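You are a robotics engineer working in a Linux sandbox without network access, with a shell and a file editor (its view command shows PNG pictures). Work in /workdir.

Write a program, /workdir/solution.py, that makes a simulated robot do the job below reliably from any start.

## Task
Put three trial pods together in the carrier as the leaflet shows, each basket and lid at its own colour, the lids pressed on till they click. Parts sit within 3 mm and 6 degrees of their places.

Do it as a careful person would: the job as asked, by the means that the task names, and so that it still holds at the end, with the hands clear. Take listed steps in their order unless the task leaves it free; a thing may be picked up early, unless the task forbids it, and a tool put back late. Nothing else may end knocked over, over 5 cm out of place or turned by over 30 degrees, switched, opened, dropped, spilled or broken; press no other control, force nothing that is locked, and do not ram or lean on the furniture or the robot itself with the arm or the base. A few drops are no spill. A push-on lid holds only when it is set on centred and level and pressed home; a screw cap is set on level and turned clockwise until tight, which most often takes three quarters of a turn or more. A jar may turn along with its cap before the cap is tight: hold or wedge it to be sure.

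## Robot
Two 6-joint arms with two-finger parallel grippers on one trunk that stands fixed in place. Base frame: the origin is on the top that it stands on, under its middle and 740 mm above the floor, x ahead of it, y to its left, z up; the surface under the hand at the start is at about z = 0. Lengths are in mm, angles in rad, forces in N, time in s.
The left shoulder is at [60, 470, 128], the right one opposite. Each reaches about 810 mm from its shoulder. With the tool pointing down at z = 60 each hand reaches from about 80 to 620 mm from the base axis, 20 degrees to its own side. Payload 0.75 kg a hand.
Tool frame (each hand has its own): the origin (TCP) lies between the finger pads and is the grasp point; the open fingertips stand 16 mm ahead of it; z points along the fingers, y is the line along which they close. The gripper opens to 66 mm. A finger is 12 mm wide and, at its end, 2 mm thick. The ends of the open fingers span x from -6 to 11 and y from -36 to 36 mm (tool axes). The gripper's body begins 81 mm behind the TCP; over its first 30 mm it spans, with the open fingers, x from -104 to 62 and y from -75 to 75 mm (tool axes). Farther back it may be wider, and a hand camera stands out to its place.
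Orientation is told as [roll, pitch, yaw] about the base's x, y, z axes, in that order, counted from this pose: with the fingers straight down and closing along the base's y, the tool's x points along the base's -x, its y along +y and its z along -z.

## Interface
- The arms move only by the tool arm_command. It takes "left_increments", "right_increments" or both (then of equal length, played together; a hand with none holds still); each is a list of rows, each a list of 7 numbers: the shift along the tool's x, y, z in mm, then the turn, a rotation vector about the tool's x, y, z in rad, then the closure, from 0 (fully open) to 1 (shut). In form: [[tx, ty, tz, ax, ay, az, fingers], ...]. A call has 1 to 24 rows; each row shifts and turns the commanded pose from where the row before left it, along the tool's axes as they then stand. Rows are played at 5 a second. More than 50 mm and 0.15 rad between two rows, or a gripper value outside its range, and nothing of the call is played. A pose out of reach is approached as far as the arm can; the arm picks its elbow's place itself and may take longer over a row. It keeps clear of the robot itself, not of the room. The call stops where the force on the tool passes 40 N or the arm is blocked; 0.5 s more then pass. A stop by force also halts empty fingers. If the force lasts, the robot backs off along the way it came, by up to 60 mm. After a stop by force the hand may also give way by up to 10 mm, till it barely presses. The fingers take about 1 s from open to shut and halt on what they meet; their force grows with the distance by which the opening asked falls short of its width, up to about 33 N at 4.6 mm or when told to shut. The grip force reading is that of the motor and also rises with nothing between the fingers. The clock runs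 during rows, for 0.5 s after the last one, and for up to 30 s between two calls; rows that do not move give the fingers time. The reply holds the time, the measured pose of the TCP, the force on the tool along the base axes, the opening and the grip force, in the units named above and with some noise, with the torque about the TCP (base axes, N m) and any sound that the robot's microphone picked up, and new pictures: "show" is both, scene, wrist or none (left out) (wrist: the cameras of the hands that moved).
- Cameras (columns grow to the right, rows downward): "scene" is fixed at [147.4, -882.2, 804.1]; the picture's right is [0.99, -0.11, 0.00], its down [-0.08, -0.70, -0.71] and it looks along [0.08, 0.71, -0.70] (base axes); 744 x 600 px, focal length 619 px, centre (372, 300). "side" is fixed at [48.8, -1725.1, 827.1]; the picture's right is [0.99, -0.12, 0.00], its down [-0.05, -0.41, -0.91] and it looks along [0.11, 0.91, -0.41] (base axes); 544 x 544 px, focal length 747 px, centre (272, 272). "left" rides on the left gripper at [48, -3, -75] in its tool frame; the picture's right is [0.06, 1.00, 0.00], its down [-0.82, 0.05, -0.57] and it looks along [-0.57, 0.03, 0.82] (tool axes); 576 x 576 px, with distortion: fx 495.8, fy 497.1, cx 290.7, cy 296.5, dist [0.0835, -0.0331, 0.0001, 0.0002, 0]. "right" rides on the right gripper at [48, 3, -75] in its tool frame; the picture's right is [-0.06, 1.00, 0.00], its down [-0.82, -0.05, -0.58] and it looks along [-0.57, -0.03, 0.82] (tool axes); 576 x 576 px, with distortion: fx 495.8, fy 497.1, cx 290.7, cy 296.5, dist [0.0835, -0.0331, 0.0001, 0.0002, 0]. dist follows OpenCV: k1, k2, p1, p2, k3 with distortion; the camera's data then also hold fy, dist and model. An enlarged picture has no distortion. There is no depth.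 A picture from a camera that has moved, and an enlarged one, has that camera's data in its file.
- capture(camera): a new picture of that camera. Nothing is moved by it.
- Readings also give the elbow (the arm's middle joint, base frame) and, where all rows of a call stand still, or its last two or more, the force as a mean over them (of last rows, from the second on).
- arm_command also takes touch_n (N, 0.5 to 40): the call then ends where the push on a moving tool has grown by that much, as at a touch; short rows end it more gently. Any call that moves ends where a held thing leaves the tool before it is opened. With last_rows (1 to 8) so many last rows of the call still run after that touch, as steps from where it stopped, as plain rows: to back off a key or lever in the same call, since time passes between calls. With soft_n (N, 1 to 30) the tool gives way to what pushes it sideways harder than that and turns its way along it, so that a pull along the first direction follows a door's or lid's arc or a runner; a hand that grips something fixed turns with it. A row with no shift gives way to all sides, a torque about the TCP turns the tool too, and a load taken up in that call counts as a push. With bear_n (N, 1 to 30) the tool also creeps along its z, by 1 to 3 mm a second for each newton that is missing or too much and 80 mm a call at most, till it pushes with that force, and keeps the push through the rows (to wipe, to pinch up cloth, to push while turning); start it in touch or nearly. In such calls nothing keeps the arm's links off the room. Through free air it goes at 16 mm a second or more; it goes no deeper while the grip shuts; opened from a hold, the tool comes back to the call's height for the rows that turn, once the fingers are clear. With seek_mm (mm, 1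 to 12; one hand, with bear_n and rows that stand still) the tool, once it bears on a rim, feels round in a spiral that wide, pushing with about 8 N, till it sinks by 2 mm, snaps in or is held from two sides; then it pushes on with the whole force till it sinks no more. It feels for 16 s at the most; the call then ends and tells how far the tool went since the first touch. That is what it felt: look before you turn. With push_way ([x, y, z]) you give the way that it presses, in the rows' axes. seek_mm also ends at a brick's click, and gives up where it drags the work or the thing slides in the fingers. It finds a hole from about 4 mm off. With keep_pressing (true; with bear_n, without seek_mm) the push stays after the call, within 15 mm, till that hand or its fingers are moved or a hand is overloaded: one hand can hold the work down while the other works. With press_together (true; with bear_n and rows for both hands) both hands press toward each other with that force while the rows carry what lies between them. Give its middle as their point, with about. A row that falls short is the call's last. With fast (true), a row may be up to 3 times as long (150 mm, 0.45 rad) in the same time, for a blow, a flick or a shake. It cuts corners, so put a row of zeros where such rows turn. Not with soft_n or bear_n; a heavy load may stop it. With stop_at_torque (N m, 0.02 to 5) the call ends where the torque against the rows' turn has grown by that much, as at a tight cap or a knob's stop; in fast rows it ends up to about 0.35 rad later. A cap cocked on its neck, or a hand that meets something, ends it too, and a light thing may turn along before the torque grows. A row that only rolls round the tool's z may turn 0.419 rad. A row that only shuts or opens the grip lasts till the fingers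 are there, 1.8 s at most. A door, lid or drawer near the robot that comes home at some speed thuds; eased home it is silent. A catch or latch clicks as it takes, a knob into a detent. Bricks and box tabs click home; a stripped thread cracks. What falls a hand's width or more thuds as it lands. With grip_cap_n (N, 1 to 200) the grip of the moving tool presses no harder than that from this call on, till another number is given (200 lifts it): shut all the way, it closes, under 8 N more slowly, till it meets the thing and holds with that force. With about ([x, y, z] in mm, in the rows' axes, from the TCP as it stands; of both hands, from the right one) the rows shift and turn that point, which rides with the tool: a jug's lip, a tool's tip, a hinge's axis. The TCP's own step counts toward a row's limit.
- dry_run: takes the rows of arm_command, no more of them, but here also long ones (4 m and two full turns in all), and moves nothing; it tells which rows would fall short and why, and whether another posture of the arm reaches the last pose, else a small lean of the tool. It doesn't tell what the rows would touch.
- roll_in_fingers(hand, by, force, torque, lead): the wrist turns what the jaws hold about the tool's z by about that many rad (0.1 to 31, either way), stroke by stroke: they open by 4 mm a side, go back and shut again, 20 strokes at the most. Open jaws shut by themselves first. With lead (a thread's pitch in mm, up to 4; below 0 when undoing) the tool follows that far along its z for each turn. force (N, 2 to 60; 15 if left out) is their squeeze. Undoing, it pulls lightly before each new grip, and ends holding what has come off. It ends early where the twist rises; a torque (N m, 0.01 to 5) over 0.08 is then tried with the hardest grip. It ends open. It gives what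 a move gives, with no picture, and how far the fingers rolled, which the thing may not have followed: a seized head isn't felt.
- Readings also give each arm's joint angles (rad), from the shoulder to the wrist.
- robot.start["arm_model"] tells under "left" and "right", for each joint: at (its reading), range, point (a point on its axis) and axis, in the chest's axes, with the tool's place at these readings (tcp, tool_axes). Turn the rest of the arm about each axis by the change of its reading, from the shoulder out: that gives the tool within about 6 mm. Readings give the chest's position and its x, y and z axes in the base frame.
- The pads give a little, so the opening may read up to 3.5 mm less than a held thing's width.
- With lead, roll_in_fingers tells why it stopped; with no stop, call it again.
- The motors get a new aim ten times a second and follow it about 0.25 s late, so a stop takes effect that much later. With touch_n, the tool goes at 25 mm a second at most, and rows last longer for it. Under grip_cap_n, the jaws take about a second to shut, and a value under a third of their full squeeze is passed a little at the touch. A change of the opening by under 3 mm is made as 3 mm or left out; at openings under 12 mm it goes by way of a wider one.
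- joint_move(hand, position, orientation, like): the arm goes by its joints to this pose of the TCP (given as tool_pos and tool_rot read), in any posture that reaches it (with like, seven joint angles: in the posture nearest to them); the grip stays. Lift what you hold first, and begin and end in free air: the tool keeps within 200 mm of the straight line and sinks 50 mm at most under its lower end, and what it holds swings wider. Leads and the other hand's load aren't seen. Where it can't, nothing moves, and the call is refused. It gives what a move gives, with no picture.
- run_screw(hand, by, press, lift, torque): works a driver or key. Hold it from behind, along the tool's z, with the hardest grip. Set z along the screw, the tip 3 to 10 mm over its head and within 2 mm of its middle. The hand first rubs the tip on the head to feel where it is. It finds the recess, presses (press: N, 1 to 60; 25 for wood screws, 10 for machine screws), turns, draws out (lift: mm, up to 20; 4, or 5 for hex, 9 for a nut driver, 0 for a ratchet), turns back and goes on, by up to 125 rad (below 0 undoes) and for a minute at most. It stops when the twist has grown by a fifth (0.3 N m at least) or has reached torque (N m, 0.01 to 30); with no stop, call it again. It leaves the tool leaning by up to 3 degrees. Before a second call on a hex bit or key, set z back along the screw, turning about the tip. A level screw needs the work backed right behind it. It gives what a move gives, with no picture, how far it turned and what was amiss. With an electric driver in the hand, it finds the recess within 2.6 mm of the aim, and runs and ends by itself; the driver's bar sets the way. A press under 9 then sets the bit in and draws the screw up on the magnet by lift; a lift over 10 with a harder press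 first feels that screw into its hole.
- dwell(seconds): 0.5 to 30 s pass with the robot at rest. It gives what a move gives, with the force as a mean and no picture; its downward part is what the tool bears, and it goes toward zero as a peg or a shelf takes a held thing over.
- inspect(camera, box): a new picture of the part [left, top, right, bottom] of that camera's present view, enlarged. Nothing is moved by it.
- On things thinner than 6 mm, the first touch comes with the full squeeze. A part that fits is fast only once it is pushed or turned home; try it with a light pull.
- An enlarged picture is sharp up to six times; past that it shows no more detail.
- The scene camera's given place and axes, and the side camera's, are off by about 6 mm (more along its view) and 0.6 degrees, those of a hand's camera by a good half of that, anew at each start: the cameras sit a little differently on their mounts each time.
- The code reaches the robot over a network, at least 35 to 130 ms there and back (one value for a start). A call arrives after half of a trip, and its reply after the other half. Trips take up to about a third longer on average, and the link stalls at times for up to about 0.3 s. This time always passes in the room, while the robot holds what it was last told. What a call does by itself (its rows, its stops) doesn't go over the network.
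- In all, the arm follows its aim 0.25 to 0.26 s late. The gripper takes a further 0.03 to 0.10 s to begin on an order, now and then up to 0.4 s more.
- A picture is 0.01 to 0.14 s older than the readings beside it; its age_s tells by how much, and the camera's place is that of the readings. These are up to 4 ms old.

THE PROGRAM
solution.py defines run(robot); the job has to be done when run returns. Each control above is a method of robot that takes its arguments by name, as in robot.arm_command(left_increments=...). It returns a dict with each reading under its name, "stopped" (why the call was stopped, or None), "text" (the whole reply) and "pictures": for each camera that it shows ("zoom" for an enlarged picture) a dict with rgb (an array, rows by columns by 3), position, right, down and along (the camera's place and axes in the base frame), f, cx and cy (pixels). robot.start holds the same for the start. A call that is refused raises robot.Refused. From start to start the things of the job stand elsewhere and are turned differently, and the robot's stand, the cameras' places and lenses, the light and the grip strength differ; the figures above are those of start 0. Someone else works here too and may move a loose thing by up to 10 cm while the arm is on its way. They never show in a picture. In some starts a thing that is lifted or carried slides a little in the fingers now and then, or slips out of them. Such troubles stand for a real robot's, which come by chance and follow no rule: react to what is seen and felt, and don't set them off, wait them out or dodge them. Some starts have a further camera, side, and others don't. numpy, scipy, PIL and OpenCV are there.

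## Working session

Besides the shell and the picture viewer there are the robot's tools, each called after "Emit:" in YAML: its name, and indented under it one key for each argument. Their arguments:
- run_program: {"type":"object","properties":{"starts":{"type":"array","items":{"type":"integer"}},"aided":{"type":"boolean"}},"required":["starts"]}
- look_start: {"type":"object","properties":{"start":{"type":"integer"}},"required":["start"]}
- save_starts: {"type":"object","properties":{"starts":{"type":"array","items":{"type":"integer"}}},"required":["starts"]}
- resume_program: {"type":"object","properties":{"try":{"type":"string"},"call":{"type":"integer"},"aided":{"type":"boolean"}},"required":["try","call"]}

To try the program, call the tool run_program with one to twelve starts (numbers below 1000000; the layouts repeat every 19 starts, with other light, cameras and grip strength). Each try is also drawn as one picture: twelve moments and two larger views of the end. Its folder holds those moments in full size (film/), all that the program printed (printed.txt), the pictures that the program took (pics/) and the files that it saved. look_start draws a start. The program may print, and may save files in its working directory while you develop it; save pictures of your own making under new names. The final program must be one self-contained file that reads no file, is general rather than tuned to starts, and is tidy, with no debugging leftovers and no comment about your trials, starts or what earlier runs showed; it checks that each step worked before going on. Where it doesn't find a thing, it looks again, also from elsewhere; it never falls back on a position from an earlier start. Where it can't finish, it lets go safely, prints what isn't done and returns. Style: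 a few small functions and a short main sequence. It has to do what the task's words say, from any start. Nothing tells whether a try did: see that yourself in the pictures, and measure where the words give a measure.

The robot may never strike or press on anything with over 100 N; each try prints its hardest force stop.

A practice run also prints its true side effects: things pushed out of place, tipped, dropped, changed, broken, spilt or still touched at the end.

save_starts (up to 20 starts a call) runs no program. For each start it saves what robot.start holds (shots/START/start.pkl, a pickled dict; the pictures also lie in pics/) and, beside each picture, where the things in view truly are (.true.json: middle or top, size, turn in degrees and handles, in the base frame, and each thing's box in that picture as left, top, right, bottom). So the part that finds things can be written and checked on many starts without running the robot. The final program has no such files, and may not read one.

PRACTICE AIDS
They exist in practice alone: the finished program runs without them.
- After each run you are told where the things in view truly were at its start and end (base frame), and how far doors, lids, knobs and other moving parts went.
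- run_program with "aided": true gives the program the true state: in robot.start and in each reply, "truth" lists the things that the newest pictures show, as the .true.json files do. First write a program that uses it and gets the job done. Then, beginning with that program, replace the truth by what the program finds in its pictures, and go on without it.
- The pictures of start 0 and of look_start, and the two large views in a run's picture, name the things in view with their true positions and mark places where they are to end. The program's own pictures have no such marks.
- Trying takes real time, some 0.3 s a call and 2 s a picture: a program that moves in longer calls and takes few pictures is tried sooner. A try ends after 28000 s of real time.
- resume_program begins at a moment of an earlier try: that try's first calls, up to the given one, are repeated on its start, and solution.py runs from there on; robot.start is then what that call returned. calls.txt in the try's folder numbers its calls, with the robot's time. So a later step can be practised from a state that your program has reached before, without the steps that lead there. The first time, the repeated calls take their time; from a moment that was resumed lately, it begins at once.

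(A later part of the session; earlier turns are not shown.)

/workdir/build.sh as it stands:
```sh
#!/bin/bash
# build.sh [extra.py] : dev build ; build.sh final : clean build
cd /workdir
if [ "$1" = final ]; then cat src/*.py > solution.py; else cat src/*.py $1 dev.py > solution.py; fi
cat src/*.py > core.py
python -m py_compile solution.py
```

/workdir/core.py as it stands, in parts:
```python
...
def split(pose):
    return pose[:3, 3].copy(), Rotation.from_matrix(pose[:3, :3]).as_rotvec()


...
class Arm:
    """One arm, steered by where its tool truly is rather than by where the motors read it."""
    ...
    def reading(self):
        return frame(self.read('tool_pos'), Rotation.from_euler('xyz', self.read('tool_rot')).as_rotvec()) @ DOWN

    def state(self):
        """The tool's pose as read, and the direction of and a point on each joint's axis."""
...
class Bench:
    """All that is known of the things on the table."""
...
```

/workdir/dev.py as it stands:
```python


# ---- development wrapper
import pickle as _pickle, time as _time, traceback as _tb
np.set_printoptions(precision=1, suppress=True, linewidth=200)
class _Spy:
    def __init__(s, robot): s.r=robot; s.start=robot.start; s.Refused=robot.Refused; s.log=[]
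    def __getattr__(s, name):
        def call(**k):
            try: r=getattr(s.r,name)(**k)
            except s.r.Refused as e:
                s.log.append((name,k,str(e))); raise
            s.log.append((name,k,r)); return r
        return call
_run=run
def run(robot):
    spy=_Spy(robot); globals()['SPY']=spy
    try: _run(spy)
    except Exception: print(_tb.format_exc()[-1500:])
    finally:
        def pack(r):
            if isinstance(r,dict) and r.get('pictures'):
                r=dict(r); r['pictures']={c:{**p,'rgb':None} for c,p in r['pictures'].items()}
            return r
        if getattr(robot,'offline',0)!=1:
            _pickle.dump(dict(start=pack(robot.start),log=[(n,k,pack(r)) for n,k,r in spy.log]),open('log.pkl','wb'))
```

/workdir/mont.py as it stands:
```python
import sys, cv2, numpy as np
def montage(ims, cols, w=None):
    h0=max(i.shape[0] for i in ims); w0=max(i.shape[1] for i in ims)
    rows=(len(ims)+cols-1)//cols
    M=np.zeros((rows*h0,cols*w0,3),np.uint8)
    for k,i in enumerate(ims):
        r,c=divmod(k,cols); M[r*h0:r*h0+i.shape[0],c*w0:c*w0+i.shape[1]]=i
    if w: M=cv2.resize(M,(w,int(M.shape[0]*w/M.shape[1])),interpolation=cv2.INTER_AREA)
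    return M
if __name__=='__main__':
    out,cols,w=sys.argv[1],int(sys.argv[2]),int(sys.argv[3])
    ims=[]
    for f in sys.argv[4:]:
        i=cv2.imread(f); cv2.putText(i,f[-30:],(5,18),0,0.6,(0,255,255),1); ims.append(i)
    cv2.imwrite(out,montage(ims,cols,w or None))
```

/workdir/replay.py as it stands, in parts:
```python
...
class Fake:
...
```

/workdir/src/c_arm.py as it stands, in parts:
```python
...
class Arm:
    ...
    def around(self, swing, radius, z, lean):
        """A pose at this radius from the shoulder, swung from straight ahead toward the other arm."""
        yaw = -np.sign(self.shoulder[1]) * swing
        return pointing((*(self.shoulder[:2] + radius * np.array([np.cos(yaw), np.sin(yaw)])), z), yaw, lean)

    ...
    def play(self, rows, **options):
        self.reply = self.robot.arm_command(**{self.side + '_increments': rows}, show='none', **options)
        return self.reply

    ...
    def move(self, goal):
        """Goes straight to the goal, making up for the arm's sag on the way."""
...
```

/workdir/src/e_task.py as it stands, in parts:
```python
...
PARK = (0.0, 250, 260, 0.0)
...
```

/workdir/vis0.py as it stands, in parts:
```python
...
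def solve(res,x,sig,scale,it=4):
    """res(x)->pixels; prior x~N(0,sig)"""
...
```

```bash
cd /workdir; sed 's/np.float64//g; s/array//g' runs/011_start0/printed.txt | head -50
```

```text
empty cup [242.8  83.8] right [0.3 1.2 0.8]
socket [403.7 -98.4]
  look empty cup 75 (([242.8,  83.6]), (0.3), ([ 0.5, -0.4]), (0.9))
  look empty cup 30 (([242.9,  83.6]), (0.0), ([ 0.5, -0.4]), (0.88))
   d 18 True [-0.5 -0.6 -4.5] 62
   d 8 True [-0.7 -0.1 -0.9] 73
   d 3 True [-0.1  0.2  1.2] 84
   d 0 False [ 0.3 -1.2 -2.6] 96
  grip 45.8 14.7
  held [4.7 1.1 1. ] [ 0.7 -1.8 -0. ] 0.78
  held [ 0.3 -0.7  3.7] [-1.2 -0.  -0. ] 0.45
   d 45 True [ 0.2 -0.4  0. ] 104
   d 30 True [-0.  -0.6 -0.4] 105
   d 20 True [-0.6  0.9  0.7] 106
   d 10 True [-0.4  0.2 -0.5] 107
   d 4 True [0.  0.1 0.1] 112
   d 0 True [-0.   0.7  0.5] 115
  look empty cup 70 (([404.1, -99.4]), (12.1), ([ 0.4, -0.3]), (0.89))
[('empty pod cup', [410.0, -100.0, 36.0], 0)]
brown basket [ 388.1 -539. ] right [ 0.  -0.2  0.8]
  look brown basket 75 (([ 388.3, -538.7]), (-1.5), ([0.4, 0.8]), (0.97))
  look brown basket 30 (([ 388.4, -538.6]), (-1.0), ([1.1, 0.4]), (0.99))
   d 18 True [-1.3 -0.1 -2.3] 131
   d 8 True [-0.2 -0.2 -0.6] 139
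   d 3 True [ 0.1 -0.5 -0.8] 143
   d 0 True [ 0.3 -0.5 -0.2] 150
  grip 45.3 32.5
  held [-1.1 -0.3 -1.3] [-0.5  1.   0. ] 0.99
  held [-1.1 -0.1 -1.5] [-0.2  1.1 -0. ] 1.0
   d 45 True [ 2.   0.7 -5.7] 158
   d 30 True [-0.5 -0.4 -4.8] 159
   d 20 True [-0.5 -0.4  5.2] 159
   d 10 True [-0.2  0.5  0.7] 161
   d 4 False [1.4 1.3 1.3] 173
   d 0 False [-1.6 -0.7 -0.3] 185
  look brown basket 70 (([406. , -98.6]), (26.0), ([0.7, 0.3]), (0.94))
[('empty pod cup', [411.0, -100.0, 36.0], 0), ('brown filter basket', [412.0, -100.0, 47.0], 0)]
brown lid [239.5 -16.2] right [0.  1.2 0.8]
  look brown lid 75 (([239.6, -16.3]), (1.0), ([ 0.9, -0. ]), (0.94))
  look brown lid 30 (([239.6, -16. ]), (0.8), ([ 0.8, -0. ]), (0.99))
   d 18 True [-0.3  0.3  0.5] 198
   d 8 True [-0.4  0.1 -0. ] 199
   d 3 True [-0.3 -0.4 -0.7] 200
   d 0 True [-0.3  0.3 -0.5] 208
  grip 53.8 32.6
  held [-0.7  0.1  1.1] [0.3 0.7 0. ] 0.94
  held [0.1 0.  0.4] [-0.1  0.5  0. ] 0.87
   d 30 True [-0.  -0.6 -6.3] 217
   d 18 True [-0.3 -0.7 -0. ] 218
   d 10 True [-1.  -0.1 -0.7] 220
```

```bash
cd /workdir; cat > t8.py <<'E'
import sys
from replay import *
import core as C
f=Fake(sys.argv[1]); a,b=int(sys.argv[2]),int(sys.argv[3]); h=sys.argv[4] if len(sys.argv)>4 else 'right'
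arm=C.Arm(f,h)
for i,(n,k,r) in enumerate(f.log[:b]):
    if n!='arm_command' or h+'_increments' not in k: continue
    P0,ax,pt=arm.state(); arm.reply=r; P1=arm.reading()
    if i<a: continue
    J=np.r_[np.cross(ax,P0[:3,3]-pt).T,ax.T][:,[0,1,3,4,5,6]]
    R=np.array(k[h+'_increments']).sum(0); Rm=P0[:3,:3]
    d=C.split(np.linalg.inv(P0)@P1)
    print(i,'cmd',(1000*np.linalg.solve(J,np.r_[Rm@R[:3],Rm@R[3:6]])).round(1),'got',(1000*np.linalg.solve(J,np.r_[Rm@d[0],Rm@d[1]])).round(1),(Rm@R[:3]).round(1),(Rm@d[0]).round(1))
E
python t8.py runs/011_start0 72 97; python - <<'E'
from replay import *
f=Fake('runs/011_start0')
ks=set()
for i,(n,k,r) in enumerate(f.log):
    new=set(r)-ks; ks|=new
    if new and i>10: print(i,new,[r[x] for x in new])
E
python mont.py tmp/a.png 4 2000 $(ls runs/011_start0/pics/*right.png | tail -12)
```

```text
72 cmd [ 0.3 -2.3  0.4  4.7  3.9 -1.6] got [-0.1 -2.   2.7 10.1  2.3 -9. ] [-1.1 -0.4  0.9] [-1.8 -0.5 -0. ]
73 cmd [ 0.3 11.  -6.2 -5.6 -5.6  7.7] got [-0.2 -0.6 -0.5  0.1 -0.9 -0.2] [ 1.3  1.7 -3.8] [0.2 0.3 0.6]
74 cmd [ 0.5 11.6 -5.7 -5.7 -4.7  7.9] got [ 0.3  0.2 -2.5 -3.9 -4.5 11.2] [ 1.1  1.4 -4.4] [0.9 1.3 1.1]
75 cmd [ 0.2 11.4 -3.2 -1.5 -0.4 -3.5] got [ 0.1 12.5 -9.4 -6.4  0.9  3.9] [ 0.2  0.2 -5.5] [ 1.4  1.2 -4. ]
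76 cmd [ 0.1 -1.1  6.2  4.8 -1.4 -7.3] got [ 0.2  3.4 -0.9  5.8  2.3 -8.1] [-1.2 -1.  -1.5] [-1.1 -0.1 -1.9]
77 cmd [-0.  -4.6  7.1 -1.1 -3.6  0.9] got [ 0.5  0.1  0.9 -5.2 -5.   3.8] [-0.1 -1.   0.4] [ 0.7  0.5 -0. ]
78 cmd [-0.6 -4.6  6.2  4.2  1.4 -3. ] got [-0.   0.1 10.2  0.6 -6.3  0.7] [-0.8 -1.4  0.4] [-0.6 -1.5 -3.3]
79 cmd [-0.6 -4.8 -4.   3.8  7.7 -4. ] got [  0.1   1.3  -1.8   8.4   9.4 -10. ] [-0.2  0.1  3.7] [-1.7 -0.9 -0.8]
80 cmd [-0.6 -6.2 -2.  -4.8 -1.6  6.3] got [-0.  -0.5  0.   0.1 -1.5 -0. ] [1.5 0.9 4.5] [0.1 0.3 0.4]
81 cmd [-0.6 -5.7 -2.1 -4.8 -0.1  6.2] got [ -0.   -2.    1.4 -11.3  -4.3  15.4] [1.4 0.6 4.1] [1.9 0.  1. ]
82 cmd [-0.6 -3.7 -3.4  6.8  3.7 -9.4] got [ -0.7  -2.7  -1.3   6.    8.7 -11.1] [-0.5  0.7  3.1] [-0.8 -0.9  1.4]
83 cmd [ 0.1 -1.1 -2.1  0.6 -4.8  2.1] got [-0.1 -3.8 -0.7  2.3 -6.5 -0.3] [0.3 1.5 1.7] [0.2 1.7 2.9]
84 cmd [ 0.2  9.6 -4.  -1.6 -2.6  2.3] got [ 0.4  0.7 -2.  -0.5 -6.6  1.8] [ 0.4  0.8 -4. ] [0.4 1.7 0.8]
85 cmd [-0.1  9.  -2.  -1.   4.   0.3] got [-0.4  0.1 -1.4  0.6  6.3 -1.8] [-0.  -0.8 -4.8] [-0.1 -0.8  0. ]
86 cmd [ 0.3  8.8 -0.5 -1.7 -2.3  2.3] got [ 1.  -0.  -0.5 -2.4 -4.6  1.6] [ 0.1 -0.1 -4.8] [0.1 1.  0.5]
87 cmd [-0.7  8.8 -0.   0.8  2.3  0.5] got [-0.2  8.4 -7.2  1.  13.   7.3] [-0.  -1.  -5.3] [-0.3 -1.  -3.3]
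88 cmd [ -0.4   0.3   7.4  -0.4 -10.9  -6.3] got [ -0.4  -1.    3.6  -0.  -15.9 -10.2] [ 0.3 -0.1 -2. ] [0.8 1.9 0.4]
89 cmd [-0.1  1.4  3.4 -0.3  5.4  3.6] got [-0.3  1.3  0.   2.6  2.6 -1.9] [-0.5 -2.  -2.4] [-0.4 -0.5 -1. ]
90 cmd [ 0.3  0.1  3.3 -2.9  2.8  5.6] got [ 0.2  2.3  2.3 -0.5 11.6  5.7] [-0.2 -1.5 -1.4] [-0.9 -2.8 -3. ]
91 cmd [ 0.1 -2.5  1.4 -2.6 -9.   0.2] got [-0.1  1.1 -0.4 -2.  -7.8  0.4] [0.8 1.3 1.6] [ 0.8  1.3 -0. ]
92 cmd [ 0.2 -3.5  1.6 -0.5 -1.1 -0.4] got [-0.2 -0.1  0.6  0.1 -0.5 -0.3] [-0.1  0.1  1.6] [ 0.1 -0.1 -0.1]
93 cmd [ 0.5 -3.4  1.  -0.6 -0.7 -0.1] got [ 0.1 -0.1  2.7 -2.1 -6.6  0.6] [-0.1  0.2  1.7] [ 0.4  0.4 -0.4]
94 cmd [ 0.3 -3.2 -1.7  1.7  5.9 -1. ] got [ 0.  -0.8  1.9 -0.1  0.8  0. ] [-0.5 -0.2  2.1] [-0.2 -0.6 -0.3]
95 cmd [ 0.3 -2.5 -3.6  1.7  5.1 -1. ] got [-0.5 -0.7  1.3  0.2  2.4 -0.6] [-0.4  0.4  2.4] [ 0.  -0.8 -0.2]
96 cmd [-0. -0. -0.  0. -0. -0.] got [-0.5 -0.1 -0.6 -0.2  2.7 -2.3] [0. 0. 0.] [ 0.2 -0.4  0.1]
44 {'every row is in reach'} ['']
```

View /workdir/tmp/a.png

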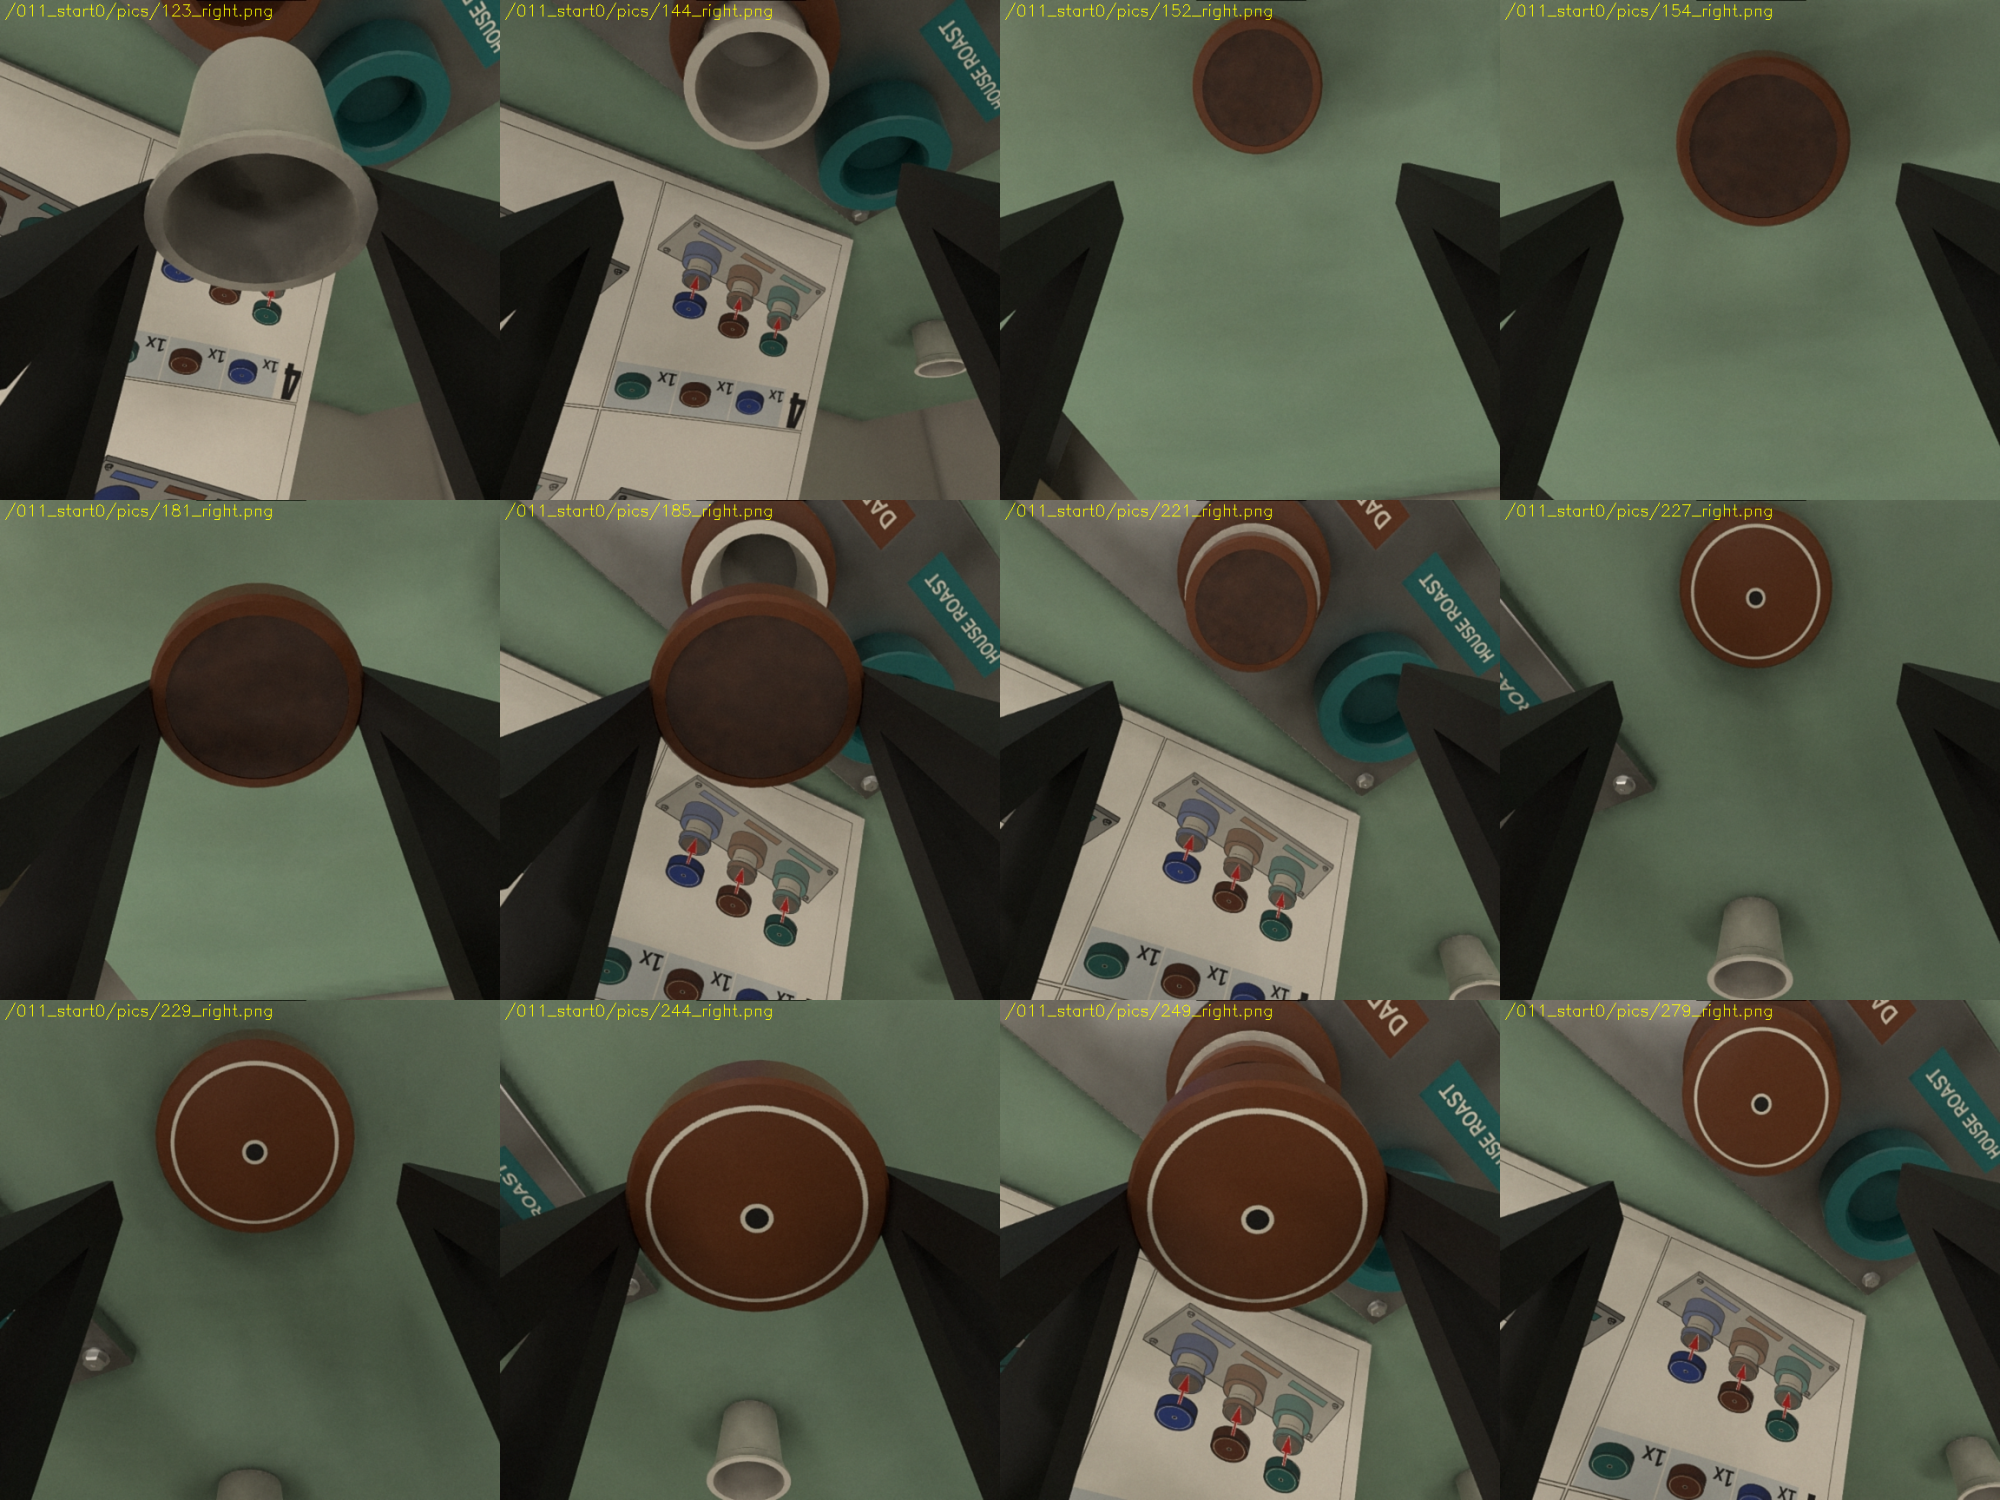

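```bash
cd /workdir; sed -n 222,228p runs/011_start0/calls.txt; cat > solution.py <<'E'
import numpy as np
def run(robot):
    print(robot.start['right_tool_pos'], robot.start['right_gripper_width'])
    for n in (8,14,20,25,30):
        r=robot.arm_command(right_increments=[[0]*6+[1]]*15,bear_n=n,show='none')
        print(n,r['stopped'],[l for l in r['text'].split('\n') if not l.startswith(('left','chest','right_joint','right_elb','right j','right_torq','right_grip','right_ft'))])
    r=robot.arm_command(right_increments=[[0]*7]*4,show='none')
    r=robot.arm_command(right_increments=[[0,0,-15,0,0,0,0]]*4,show='wrist')
    print([(t['name'],t['centre'],t['foot_top_z']) for t in r['truth']])
E
```

```text
222 310.1 s arm_command
223 311.6 s arm_command
224 313.0 s arm_command
225 314.2 s arm_command
226 315.4 s arm_command
227 316.6 s arm_command
228 317.8 s arm_command
```

Emit:
resume_program:
  try: "runs/011_start0"
  call: 224
  aided: true

```text
start 0: the program ran to its end; ended at 334 s after 7 calls; force stops 0; side effects: none; picture: runs/012_start0/film.png
truly, at the start (base frame, mm): empty pod cup middle [249.0, 83.0, 22.0], turned -6.0 degrees; teal filter basket middle [420.0, -407.0, 21.0], turned 126.0 degrees; empty pod cup middle [337.0, 173.0, 22.0], turned -41.0 degrees; brown filter basket middle [392.0, -541.0, 21.0], turned -172.0 degrees; empty pod cup middle [515.0, 258.0, 22.0], turned 177.0 degrees; blue filter basket middle [294.0, -342.0, 21.0], turned 45.0 degrees; teal pod lid middle [129.0, -118.0, 8.0], turned 9.0 degrees; brown pod lid middle [245.0, -17.0, 8.0], turned 9.0 degrees; blue pod lid middle [227.0, -101.0, 8.0], turned 156.0 degrees; pod leaflet middle [619.0, -116.0, 133.0], turned -76.0 degrees
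truly, at the end (base frame, mm): empty pod cup middle [410.0, -101.0, 36.0], turned -30.0 degrees; teal filter basket middle [420.0, -407.0, 21.0], turned 126.0 degrees; empty pod cup middle [337.0, 173.0, 22.0], turned -41.0 degrees; brown filter basket middle [410.0, -102.0, 47.0], turned -119.0 degrees; empty pod cup middle [515.0, 258.0, 22.0], turned 177.0 degrees; blue filter basket middle [294.0, -342.0, 21.0], turned 45.0 degrees; teal pod lid middle [129.0, -118.0, 8.0], turned 9.0 degrees; brown pod lid middle [410.0, -100.0, 63.0], turned -12.0 degrees; blue pod lid middle [227.0, -101.0, 8.0], turned 156.0 degrees; pod leaflet middle [619.0, -116.0, 133.0], turned -76.0 degrees
[411.9, -96.2, 85.7] 53.6
8 None ['clock: 316.6', 'right_tool_pos: [413.8, -93.7, 78.4]', 'right_tool_rot: [-0.023, -0.031, 0.836]', 'right_mean force: [0.37, 0.98, 7.53]']
14 None ['clock: 320.2', 'right_tool_pos: [414.1, -93.2, 77.8]', 'right_tool_rot: [-0.023, -0.038, 0.838]', 'right_mean force: [-0.39, -0.15, 14.79]']
20 None ['clock: 323.8', 'right_tool_pos: [414.2, -92.4, 77.1]', 'right_tool_rot: [-0.022, -0.049, 0.839]', 'right_mean force: [-3.65, -2.88, 20.71]']
25 None ['clock: 327.4', 'right_tool_pos: [414.9, -91.5, 76.4]', 'right_tool_rot: [-0.023, -0.059, 0.838]', 'right_mean force: [-5.37, -4.72, 25.58]']
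30 None ['clock: 331.0', 'right_tool_pos: [418.1, -87.8, 74.3]', 'right_tool_rot: [-0.024, -0.086, 0.839]', 'right_mean force: [-6.05, -5.17, 29.23]']
[('empty pod cup', [410.0, -101.0, 36.0], [14.0, 59.0]), ('teal filter basket', [420.0, -407.0, 21.0], [0.0, 41.0]), ('empty pod cup', [337.0, 173.0, 22.0], [0.0, 45.0]), ('brown filter basket', [410.0, -102.0, 47.0], [27.0, 68.0]), ('empty pod cup', [515.0, 258.0, 22.0], [0.0, 45.0]), ('blue filter basket', [294.0, -342.0, 21.0], [0.0, 41.0]), ('teal pod lid', [129.0, -118.0, 8.0], [0.0, 16.0]), ('brown pod lid', [410.0, -100.0, 63.0], [56.0, 71.0]), ('blue pod lid', [227.0, -101.0, 8.0], [0.0, 16.0]), ('pod leaflet', [619.0, -116.0, 133.0], [0.0, 265.0])]
```

```bash
cd /workdir; cat > solution.py <<'E'
import numpy as np
def run(robot):
    def show(n,r): print(n,r['stopped'],[l for l in r['text'].split('\n') if not l.startswith(('left','chest','right_joint','right_elb','right j','right_torq','right_ft','right_gripper_f'))])
    def truth():
        r=robot.capture(camera='right'); print([(t['name'],t['centre'],t['foot_top_z'],t['tilt']) for t in r['truth'] if abs(t['centre'][0]-410)+abs(t['centre'][1]+100)<30])
    show('down',robot.arm_command(right_increments=[[0,0,2,0,0,0,1]]*3+[[0]*6+[1]]*3,show='none'))
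    show('open',robot.arm_command(right_increments=[[0]*7]*4,show='none')); truth()
    show('up',robot.arm_command(right_increments=[[0,0,-15,0,0,0,0]]*3,show='none'))
    show('shut',robot.arm_command(right_increments=[[0]*6+[0.7]]*6,show='none'))
    for n in (5,10,15,20,25,30):
        show(n,robot.arm_command(right_increments=[[0]*6+[0.7]]*15,bear_n=n,show='none')); truth()
    r=robot.arm_command(right_increments=[[0,0,-15,0,0,0,0.7]]*4,show='none'); truth()
E
```

```text
(no output)
```

Emit:
resume_program:
  try: "runs/011_start0"
  call: 224
  aided: true

```text
start 0: the program ran to its end; ended at 344 s after 19 calls; force stops 0; side effects: none; picture: runs/013_start0/film.png
truly, at the start (base frame, mm): empty pod cup middle [249.0, 83.0, 22.0], turned -6.0 degrees; teal filter basket middle [420.0, -407.0, 21.0], turned 126.0 degrees; empty pod cup middle [337.0, 173.0, 22.0], turned -41.0 degrees; brown filter basket middle [392.0, -541.0, 21.0], turned -172.0 degrees; empty pod cup middle [515.0, 258.0, 22.0], turned 177.0 degrees; blue filter basket middle [294.0, -342.0, 21.0], turned 45.0 degrees; teal pod lid middle [129.0, -118.0, 8.0], turned 9.0 degrees; brown pod lid middle [245.0, -17.0, 8.0], turned 9.0 degrees; blue pod lid middle [227.0, -101.0, 8.0], turned 156.0 degrees; pod leaflet middle [619.0, -116.0, 133.0], turned -76.0 degrees
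truly, at the end (base frame, mm): empty pod cup middle [410.0, -101.0, 36.0], turned -30.0 degrees; teal filter basket middle [420.0, -407.0, 21.0], turned 126.0 degrees; empty pod cup middle [337.0, 173.0, 22.0], turned -41.0 degrees; brown filter basket middle [410.0, -102.0, 47.0], turned -120.0 degrees; blue filter basket middle [294.0, -342.0, 21.0], turned 45.0 degrees; teal pod lid middle [129.0, -118.0, 8.0], turned 9.0 degrees; brown pod lid middle [410.0, -101.0, 62.0], turned -12.0 degrees; blue pod lid middle [227.0, -101.0, 8.0], turned 156.0 degrees; pod leaflet middle [619.0, -116.0, 133.0], turned -76.0 degrees
os: [410.6, -97.9, 115.2]', 'right_tool_rot: [-0.021, 0.009, 0.838]', 'right_mean force: [0.17, 0.19, -2.15]', 'right_gripper_width: 19.8']
5 None ['clock: 323.8', 'right_tool_pos: [413.8, -93.7, 88.3]', 'right_tool_rot: [-0.021, -0.03, 0.841]', 'right_mean force: [1.73, 2.1, 1.78]', 'right_gripper_width: 19.8']
[('empty pod cup', [411.0, -100.0, 36.0], [13.0, 59.0], 1), ('brown filter basket', [412.0, -101.0, 47.0], [26.0, 68.0], 1), ('brown pod lid', [411.0, -99.0, 63.0], [55.0, 71.0], 1)]
10 None ['clock: 327.5', 'right_tool_pos: [414.0, -93.4, 88.1]', 'right_tool_rot: [-0.021, -0.033, 0.84]', 'right_mean force: [0.23, 0.95, 11.7]', 'right_gripper_width: 19.8']
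[('empty pod cup', [411.0, -100.0, 36.0], [13.0, 58.0], 0), ('brown filter basket', [412.0, -101.0, 47.0], [26.0, 67.0], 0), ('brown pod lid', [411.0, -99.0, 63.0], [55.0, 71.0], 0)]
15 None ['clock: 331.2', 'right_tool_pos: [414.1, -93.0, 88.0]', 'right_tool_rot: [-0.021, -0.04, 0.841]', 'right_mean force: [-1.04, 0.34, 15.91]', 'right_gripper_width: 19.8']
[('empty pod cup', [411.0, -99.0, 36.0], [13.0, 59.0], 1), ('brown filter basket', [412.0, -100.0, 47.0], [26.0, 68.0], 1), ('brown pod lid', [411.0, -99.0, 63.0], [55.0, 71.0], 1)]
20 None ['clock: 334.9', 'right_tool_pos: [414.0, -92.7, 87.5]', 'right_tool_rot: [-0.021, -0.046, 0.841]', 'right_mean force: [-3.95, -2.95, 20.75]', 'right_gripper_width: 19.8', 'heard: snap']
[('empty pod cup', [411.0, -99.0, 36.0], [13.0, 59.0], 2), ('brown filter basket', [412.0, -100.0, 47.0], [26.0, 68.0], 2), ('brown pod lid', [411.0, -99.0, 62.0], [53.0, 71.0], 2)]
25 None ['clock: 338.7', 'right_tool_pos: [414.2, -92.4, 87.7]', 'right_tool_rot: [-0.021, -0.053, 0.841]', 'right_mean force: [-5.24, -4.62, 25.95]', 'right_gripper_width: 19.8']
[('empty pod cup', [411.0, -99.0, 36.0], [13.0, 60.0], 3), ('brown filter basket', [412.0, -100.0, 47.0], [25.0, 69.0], 3), ('brown pod lid', [412.0, -98.0, 62.0], [53.0, 72.0], 3)]
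30 None ['clock: 342.4', 'right_tool_pos: [414.8, -91.5, 88.1]', 'right_tool_rot: [-0.021, -0.065, 0.839]', 'right_mean force: [-6.51, -5.62, 31.3]', 'right_gripper_width: 19.8']
[('empty pod cup', [411.0, -99.0, 37.0], [12.0, 61.0], 4), ('brown filter basket', [412.0, -100.0, 47.0], [25.0, 70.0], 4), ('brown pod lid', [412.0, -98.0, 63.0], [52.0, 73.0], 4)]
[('empty pod cup', [410.0, -101.0, 36.0], [14.0, 59.0], 0), ('brown filter basket', [410.0, -102.0, 47.0], [27.0, 68.0], 0), ('brown pod lid', [410.0, -101.0, 62.0], [55.0, 70.0], 0)]
```

```bash
cd /workdir; cat > x2.py <<'E'
def run(robot):
    bench=Bench(robot); arm=bench.arms[0]
    for a in bench.arms: a.move(a.around(*PARK))
    for st in ((1.25,575,120,0.35),(0.8,480,120,0)):
      arm.move(arm.around(*st))
      for d in ([0,0.4,0,0,0,0],[0.4,0,0,0,0,0],[0,0,0,0.002,0,0],[0,0,0,0,0.002,0],[0,0,1,0,0,0]):
        out=[]
        for k in range(22):
            P=arm.reading(); arm.play([[*d,0]]+[[0]*7]*2); s=np.concatenate(split(inv(P)@arm.reading()))*[1,1,1,1e3,1e3,1e3]; out.append(s)
        out=np.array(out); print(d); print(out[:,np.argmax(d)]); print('  others sd',out.std(0))
E
./build.sh x2.py
```

```text
(no output)
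```

Emit:
run_program:
  starts: [0]
  aided: true

```text
start 0: the program ran to its end; ended at 287 s after 230 calls; force stops 0; side effects: none; picture: runs/014_start0/film.png
truly, at the start (base frame, mm): empty pod cup middle [249.0, 83.0, 22.0], turned -6.0 degrees; teal filter basket middle [420.0, -407.0, 21.0], turned 126.0 degrees; empty pod cup middle [337.0, 173.0, 22.0], turned -41.0 degrees; brown filter basket middle [392.0, -541.0, 21.0], turned -172.0 degrees; empty pod cup middle [515.0, 258.0, 22.0], turned 177.0 degrees; blue filter basket middle [294.0, -342.0, 21.0], turned 45.0 degrees; teal pod lid middle [129.0, -118.0, 8.0], turned 9.0 degrees; brown pod lid middle [245.0, -17.0, 8.0], turned 9.0 degrees; blue pod lid middle [227.0, -101.0, 8.0], turned 156.0 degrees; pod leaflet middle [619.0, -116.0, 133.0], turned -76.0 degrees
truly, at the end (base frame, mm): empty pod cup middle [249.0, 83.0, 22.0], turned -6.0 degrees; teal filter basket middle [420.0, -407.0, 21.0], turned 126.0 degrees; empty pod cup middle [337.0, 173.0, 22.0], turned -41.0 degrees; brown filter basket middle [392.0, -541.0, 21.0], turned -172.0 degrees; empty pod cup middle [515.0, 258.0, 22.0], turned 177.0 degrees; blue filter basket middle [294.0, -342.0, 21.0], turned 45.0 degrees; teal pod lid middle [129.0, -118.0, 8.0], turned 9.0 degrees; brown pod lid middle [245.0, -17.0, 8.0], turned 9.0 degrees; blue pod lid middle [227.0, -101.0, 8.0], turned 156.0 degrees; pod leaflet middle [619.0, -116.0, 133.0], turned -76.0 degrees
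[0, 0.4, 0, 0, 0, 0]
[-0.   0.   0.   0.   0.   0.   0.1  0.1  0.1  1.7  0.1  0.   0.5  0.1  0.   0.7  0.6  0.7  0.8  0.   0.9  1.1]
  others sd [0.1 0.5 0.1 0.3 0.7 0.8]
[0.4, 0, 0, 0, 0, 0]
[ 0.1  0.2  0.1  1.5  0.2  0.2  0.7  1.4  0.2 -0.1  1.1  0.1  0.9 -0.2  1.1  1.4  0.   2.   0.1  0.1  1.  -0. ]
  others sd [0.6 0.1 0.6 0.1 1.7 0.4]
[0, 0, 0, 0.002, 0, 0]
[-0.  -0.  -0.  -0.   0.   8.7 -0.  -0.   0.  13.3  0.3 -0.3 -0.  -0.   1.7 -0.   8.7 -0.  -0.  -0.  -0.  -0. ]
  others sd [0.1 0.4 0.3 3.6 1.  1.2]
[0, 0, 0, 0, 0.002, 0]
[-1.   9.3 -2.  -2.   2.9 -1.  -0.  -0.   6.9  0.  -3.9  0.   0.   5.   0.   0.   0.  13.1  0.  -0.  -0.  -2. ]
  others sd [0.6 0.2 0.5 1.9 3.9 2. ]
[0, 0, 1, 0, 0, 0]
[-0.1  0.9  0.7  0.4  1.   1.2  0.7  1.7  0.4  0.9  1.5  1.5  0.9  0.1  0.7  0.8  1.3  2.8  2.1  0.6 -0.1 -0.1]
  others sd [0.5 0.2 0.7 0.  2.2 0.1]
[0, 0.4, 0, 0, 0, 0]
[-0.   0.3  0.2  0.3  1.1  0.1  0.5  0.6  0.4  1.  -0.   0.9  0.1  0.1  0.6 -0.   0.1  0.1  0.1  2.   0.   0.2]
  others sd [0.1 0.5 0.2 0.4 0.9 1. ]
[0.4, 0, 0, 0, 0, 0]
[-0.   0.1 -0.1  0.1  0.2  0.1  0.1  1.4  0.1  0.1  0.1  0.4  0.1  1.1  0.6  0.1  0.1  0.4 -0.1  1.   0.8  0.3]
  others sd [0.4 0.1 0.6 0.4 1.3 0.4]
[0, 0, 0, 0.002, 0, 0]
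[ 0.  0.  6. -0.  0.  3.  0.  0.  5. -0.  9. -0. -0. -0.  0.  0. 11. -0.  0.  0.  0.  8.]
  others sd [0.2 0.2 0.1 3.4 0.9 0.4]
[0, 0, 0, 0, 0.002, 0]
[-0.  -2.   0.   9.  -0.   2.  -2.  -0.   2.1 -0.  -0.   7.  -2.  -0.  -0.   7.  -2.   0.   7.  -1.  -0.   7. ]
  others sd [0.4 0.1 0.6 1.  3.4 0.5]
[0, 0, 1, 0, 0, 0]
[ 0.2 -0.   0.2  0.2  0.5  0.8  1.1  0.3  0.8  2.6  0.3  0.6  0.7  0.8  1.4  1.   1.   1.7  1.3  0.4  0.7  1.8]
  others sd [0.4 0.1 0.6 0.6 1.8 0.5]
```

```bash
cd /workdir; sed -i 's/arm.play(\[\[\*d,0\]\]+/arm.play([[*d,0],[0,0,0,0,0,0.04,0],[0,0,0,0,0,-0.04,0]]+/; s/range(22)/range(16)/' x2.py; ./build.sh x2.py
```

```text
(no output)
```

Emit:
run_program:
  starts: [0]
  aided: true

```text
start 0: the program ran to its end; ended at 279 s after 170 calls; force stops 0; side effects: none; picture: runs/015_start0/film.png
truly, at the start (base frame, mm): empty pod cup middle [249.0, 83.0, 22.0], turned -6.0 degrees; teal filter basket middle [420.0, -407.0, 21.0], turned 126.0 degrees; empty pod cup middle [337.0, 173.0, 22.0], turned -41.0 degrees; brown filter basket middle [392.0, -541.0, 21.0], turned -172.0 degrees; empty pod cup middle [515.0, 258.0, 22.0], turned 177.0 degrees; blue filter basket middle [294.0, -342.0, 21.0], turned 45.0 degrees; teal pod lid middle [129.0, -118.0, 8.0], turned 9.0 degrees; brown pod lid middle [245.0, -17.0, 8.0], turned 9.0 degrees; blue pod lid middle [227.0, -101.0, 8.0], turned 156.0 degrees; pod leaflet middle [619.0, -116.0, 133.0], turned -76.0 degrees
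truly, at the end (base frame, mm): empty pod cup middle [249.0, 83.0, 22.0], turned -6.0 degrees; teal filter basket middle [420.0, -407.0, 21.0], turned 126.0 degrees; empty pod cup middle [337.0, 173.0, 22.0], turned -41.0 degrees; brown filter basket middle [392.0, -541.0, 21.0], turned -172.0 degrees; empty pod cup middle [515.0, 258.0, 22.0], turned 177.0 degrees; blue filter basket middle [294.0, -342.0, 21.0], turned 45.0 degrees; teal pod lid middle [129.0, -118.0, 8.0], turned 9.0 degrees; brown pod lid middle [245.0, -17.0, 8.0], turned 9.0 degrees; blue pod lid middle [227.0, -101.0, 8.0], turned 156.0 degrees; pod leaflet middle [619.0, -116.0, 133.0], turned -76.0 degrees
[0, 0.4, 0, 0, 0, 0]
[ 1.  -0.2 -0.1 -0.2  1.2 -0.3 -0.8  1.1  0.2  2.2  0.  -0.2  0.3 -0.   0.8 -0. ]
  others sd [0.8 0.7 0.3 3.1 3.6 3.4]
[0.4, 0, 0, 0, 0, 0]
[ 0.1  1.  -0.8  0.8  0.1  1.7 -0.1  0.5 -0.1  3.2 -0.3  0.2  0.3  0.9  0.3  0. ]
  others sd [0.9 0.5 0.7 2.7 3.6 2.7]
[0, 0, 0, 0.002, 0, 0]
[-2.7  4.6  5.  -2.   3.7  1.3  1.7  2.   5.3 -3.   3.   4.7  2.3 -0.7  5.   0.3]
  others sd [0.6 0.6 0.3 2.7 2.9 3. ]
[0, 0, 0, 0, 0.002, 0]
[-0.1  2.2 -3.   5.2 -0.1  1.8 -4.1  6.2 -0.   1.  -2.9  3.   5.   4.   0.9 -2.9]
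  others sd [0.6 0.4 0.5 1.9 3.1 3. ]
[0, 0, 1, 0, 0, 0]
[0.1 1.1 0.7 0.9 0.5 1.6 0.2 0.9 1.5 1.9 0.3 1.3 0.3 1.6 0.2 0.5]
  others sd [0.8 0.4 0.6 2.  4.4 4.4]
[0, 0.4, 0, 0, 0, 0]
[ 0.3  0.1  0.1  0.6  0.   0.1  0.7  0.8 -0.   0.1  0.6  0.1  0.6  0.6  0.2  0.4]
  others sd [0.3 0.3 0.2 1.  2.3 4.8]
[0.4, 0, 0, 0, 0, 0]
[-0.1 -0.1 -0.1  0.7  0.1  0.1  0.4  0.1 -0.   0.2  0.8  0.2  0.1  1.6  0.1  0.3]
  others sd [0.4 0.2 0.4 0.6 2.1 3.4]
[0, 0, 0, 0.002, 0, 0]
[-0.  3. -0.  4.  5. -0. -0.  0.  7.  4.  1.  2.  2.  0.  1. -0.]
  others sd [0.6 0.4 0.1 2.1 2.6 3. ]
[0, 0, 0, 0, 0.002, 0]
[ 4.9 -2.  -2.   4.   5.2 -2.1 -1.  -1.   6.9  1.  -1.9  4.9 -1.9  3.9  2.1  0.9]
  others sd [0.7 0.3 0.8 1.4 3.1 3.3]
[0, 0, 1, 0, 0, 0]
[0.3 1.2 0.8 0.9 0.3 0.2 0.4 1.6 1.3 0.3 1.3 1.1 0.4 0.7 0.9 2.1]
  others sd [0.5 0.2 0.5 1.3 3.3 2.4]
```

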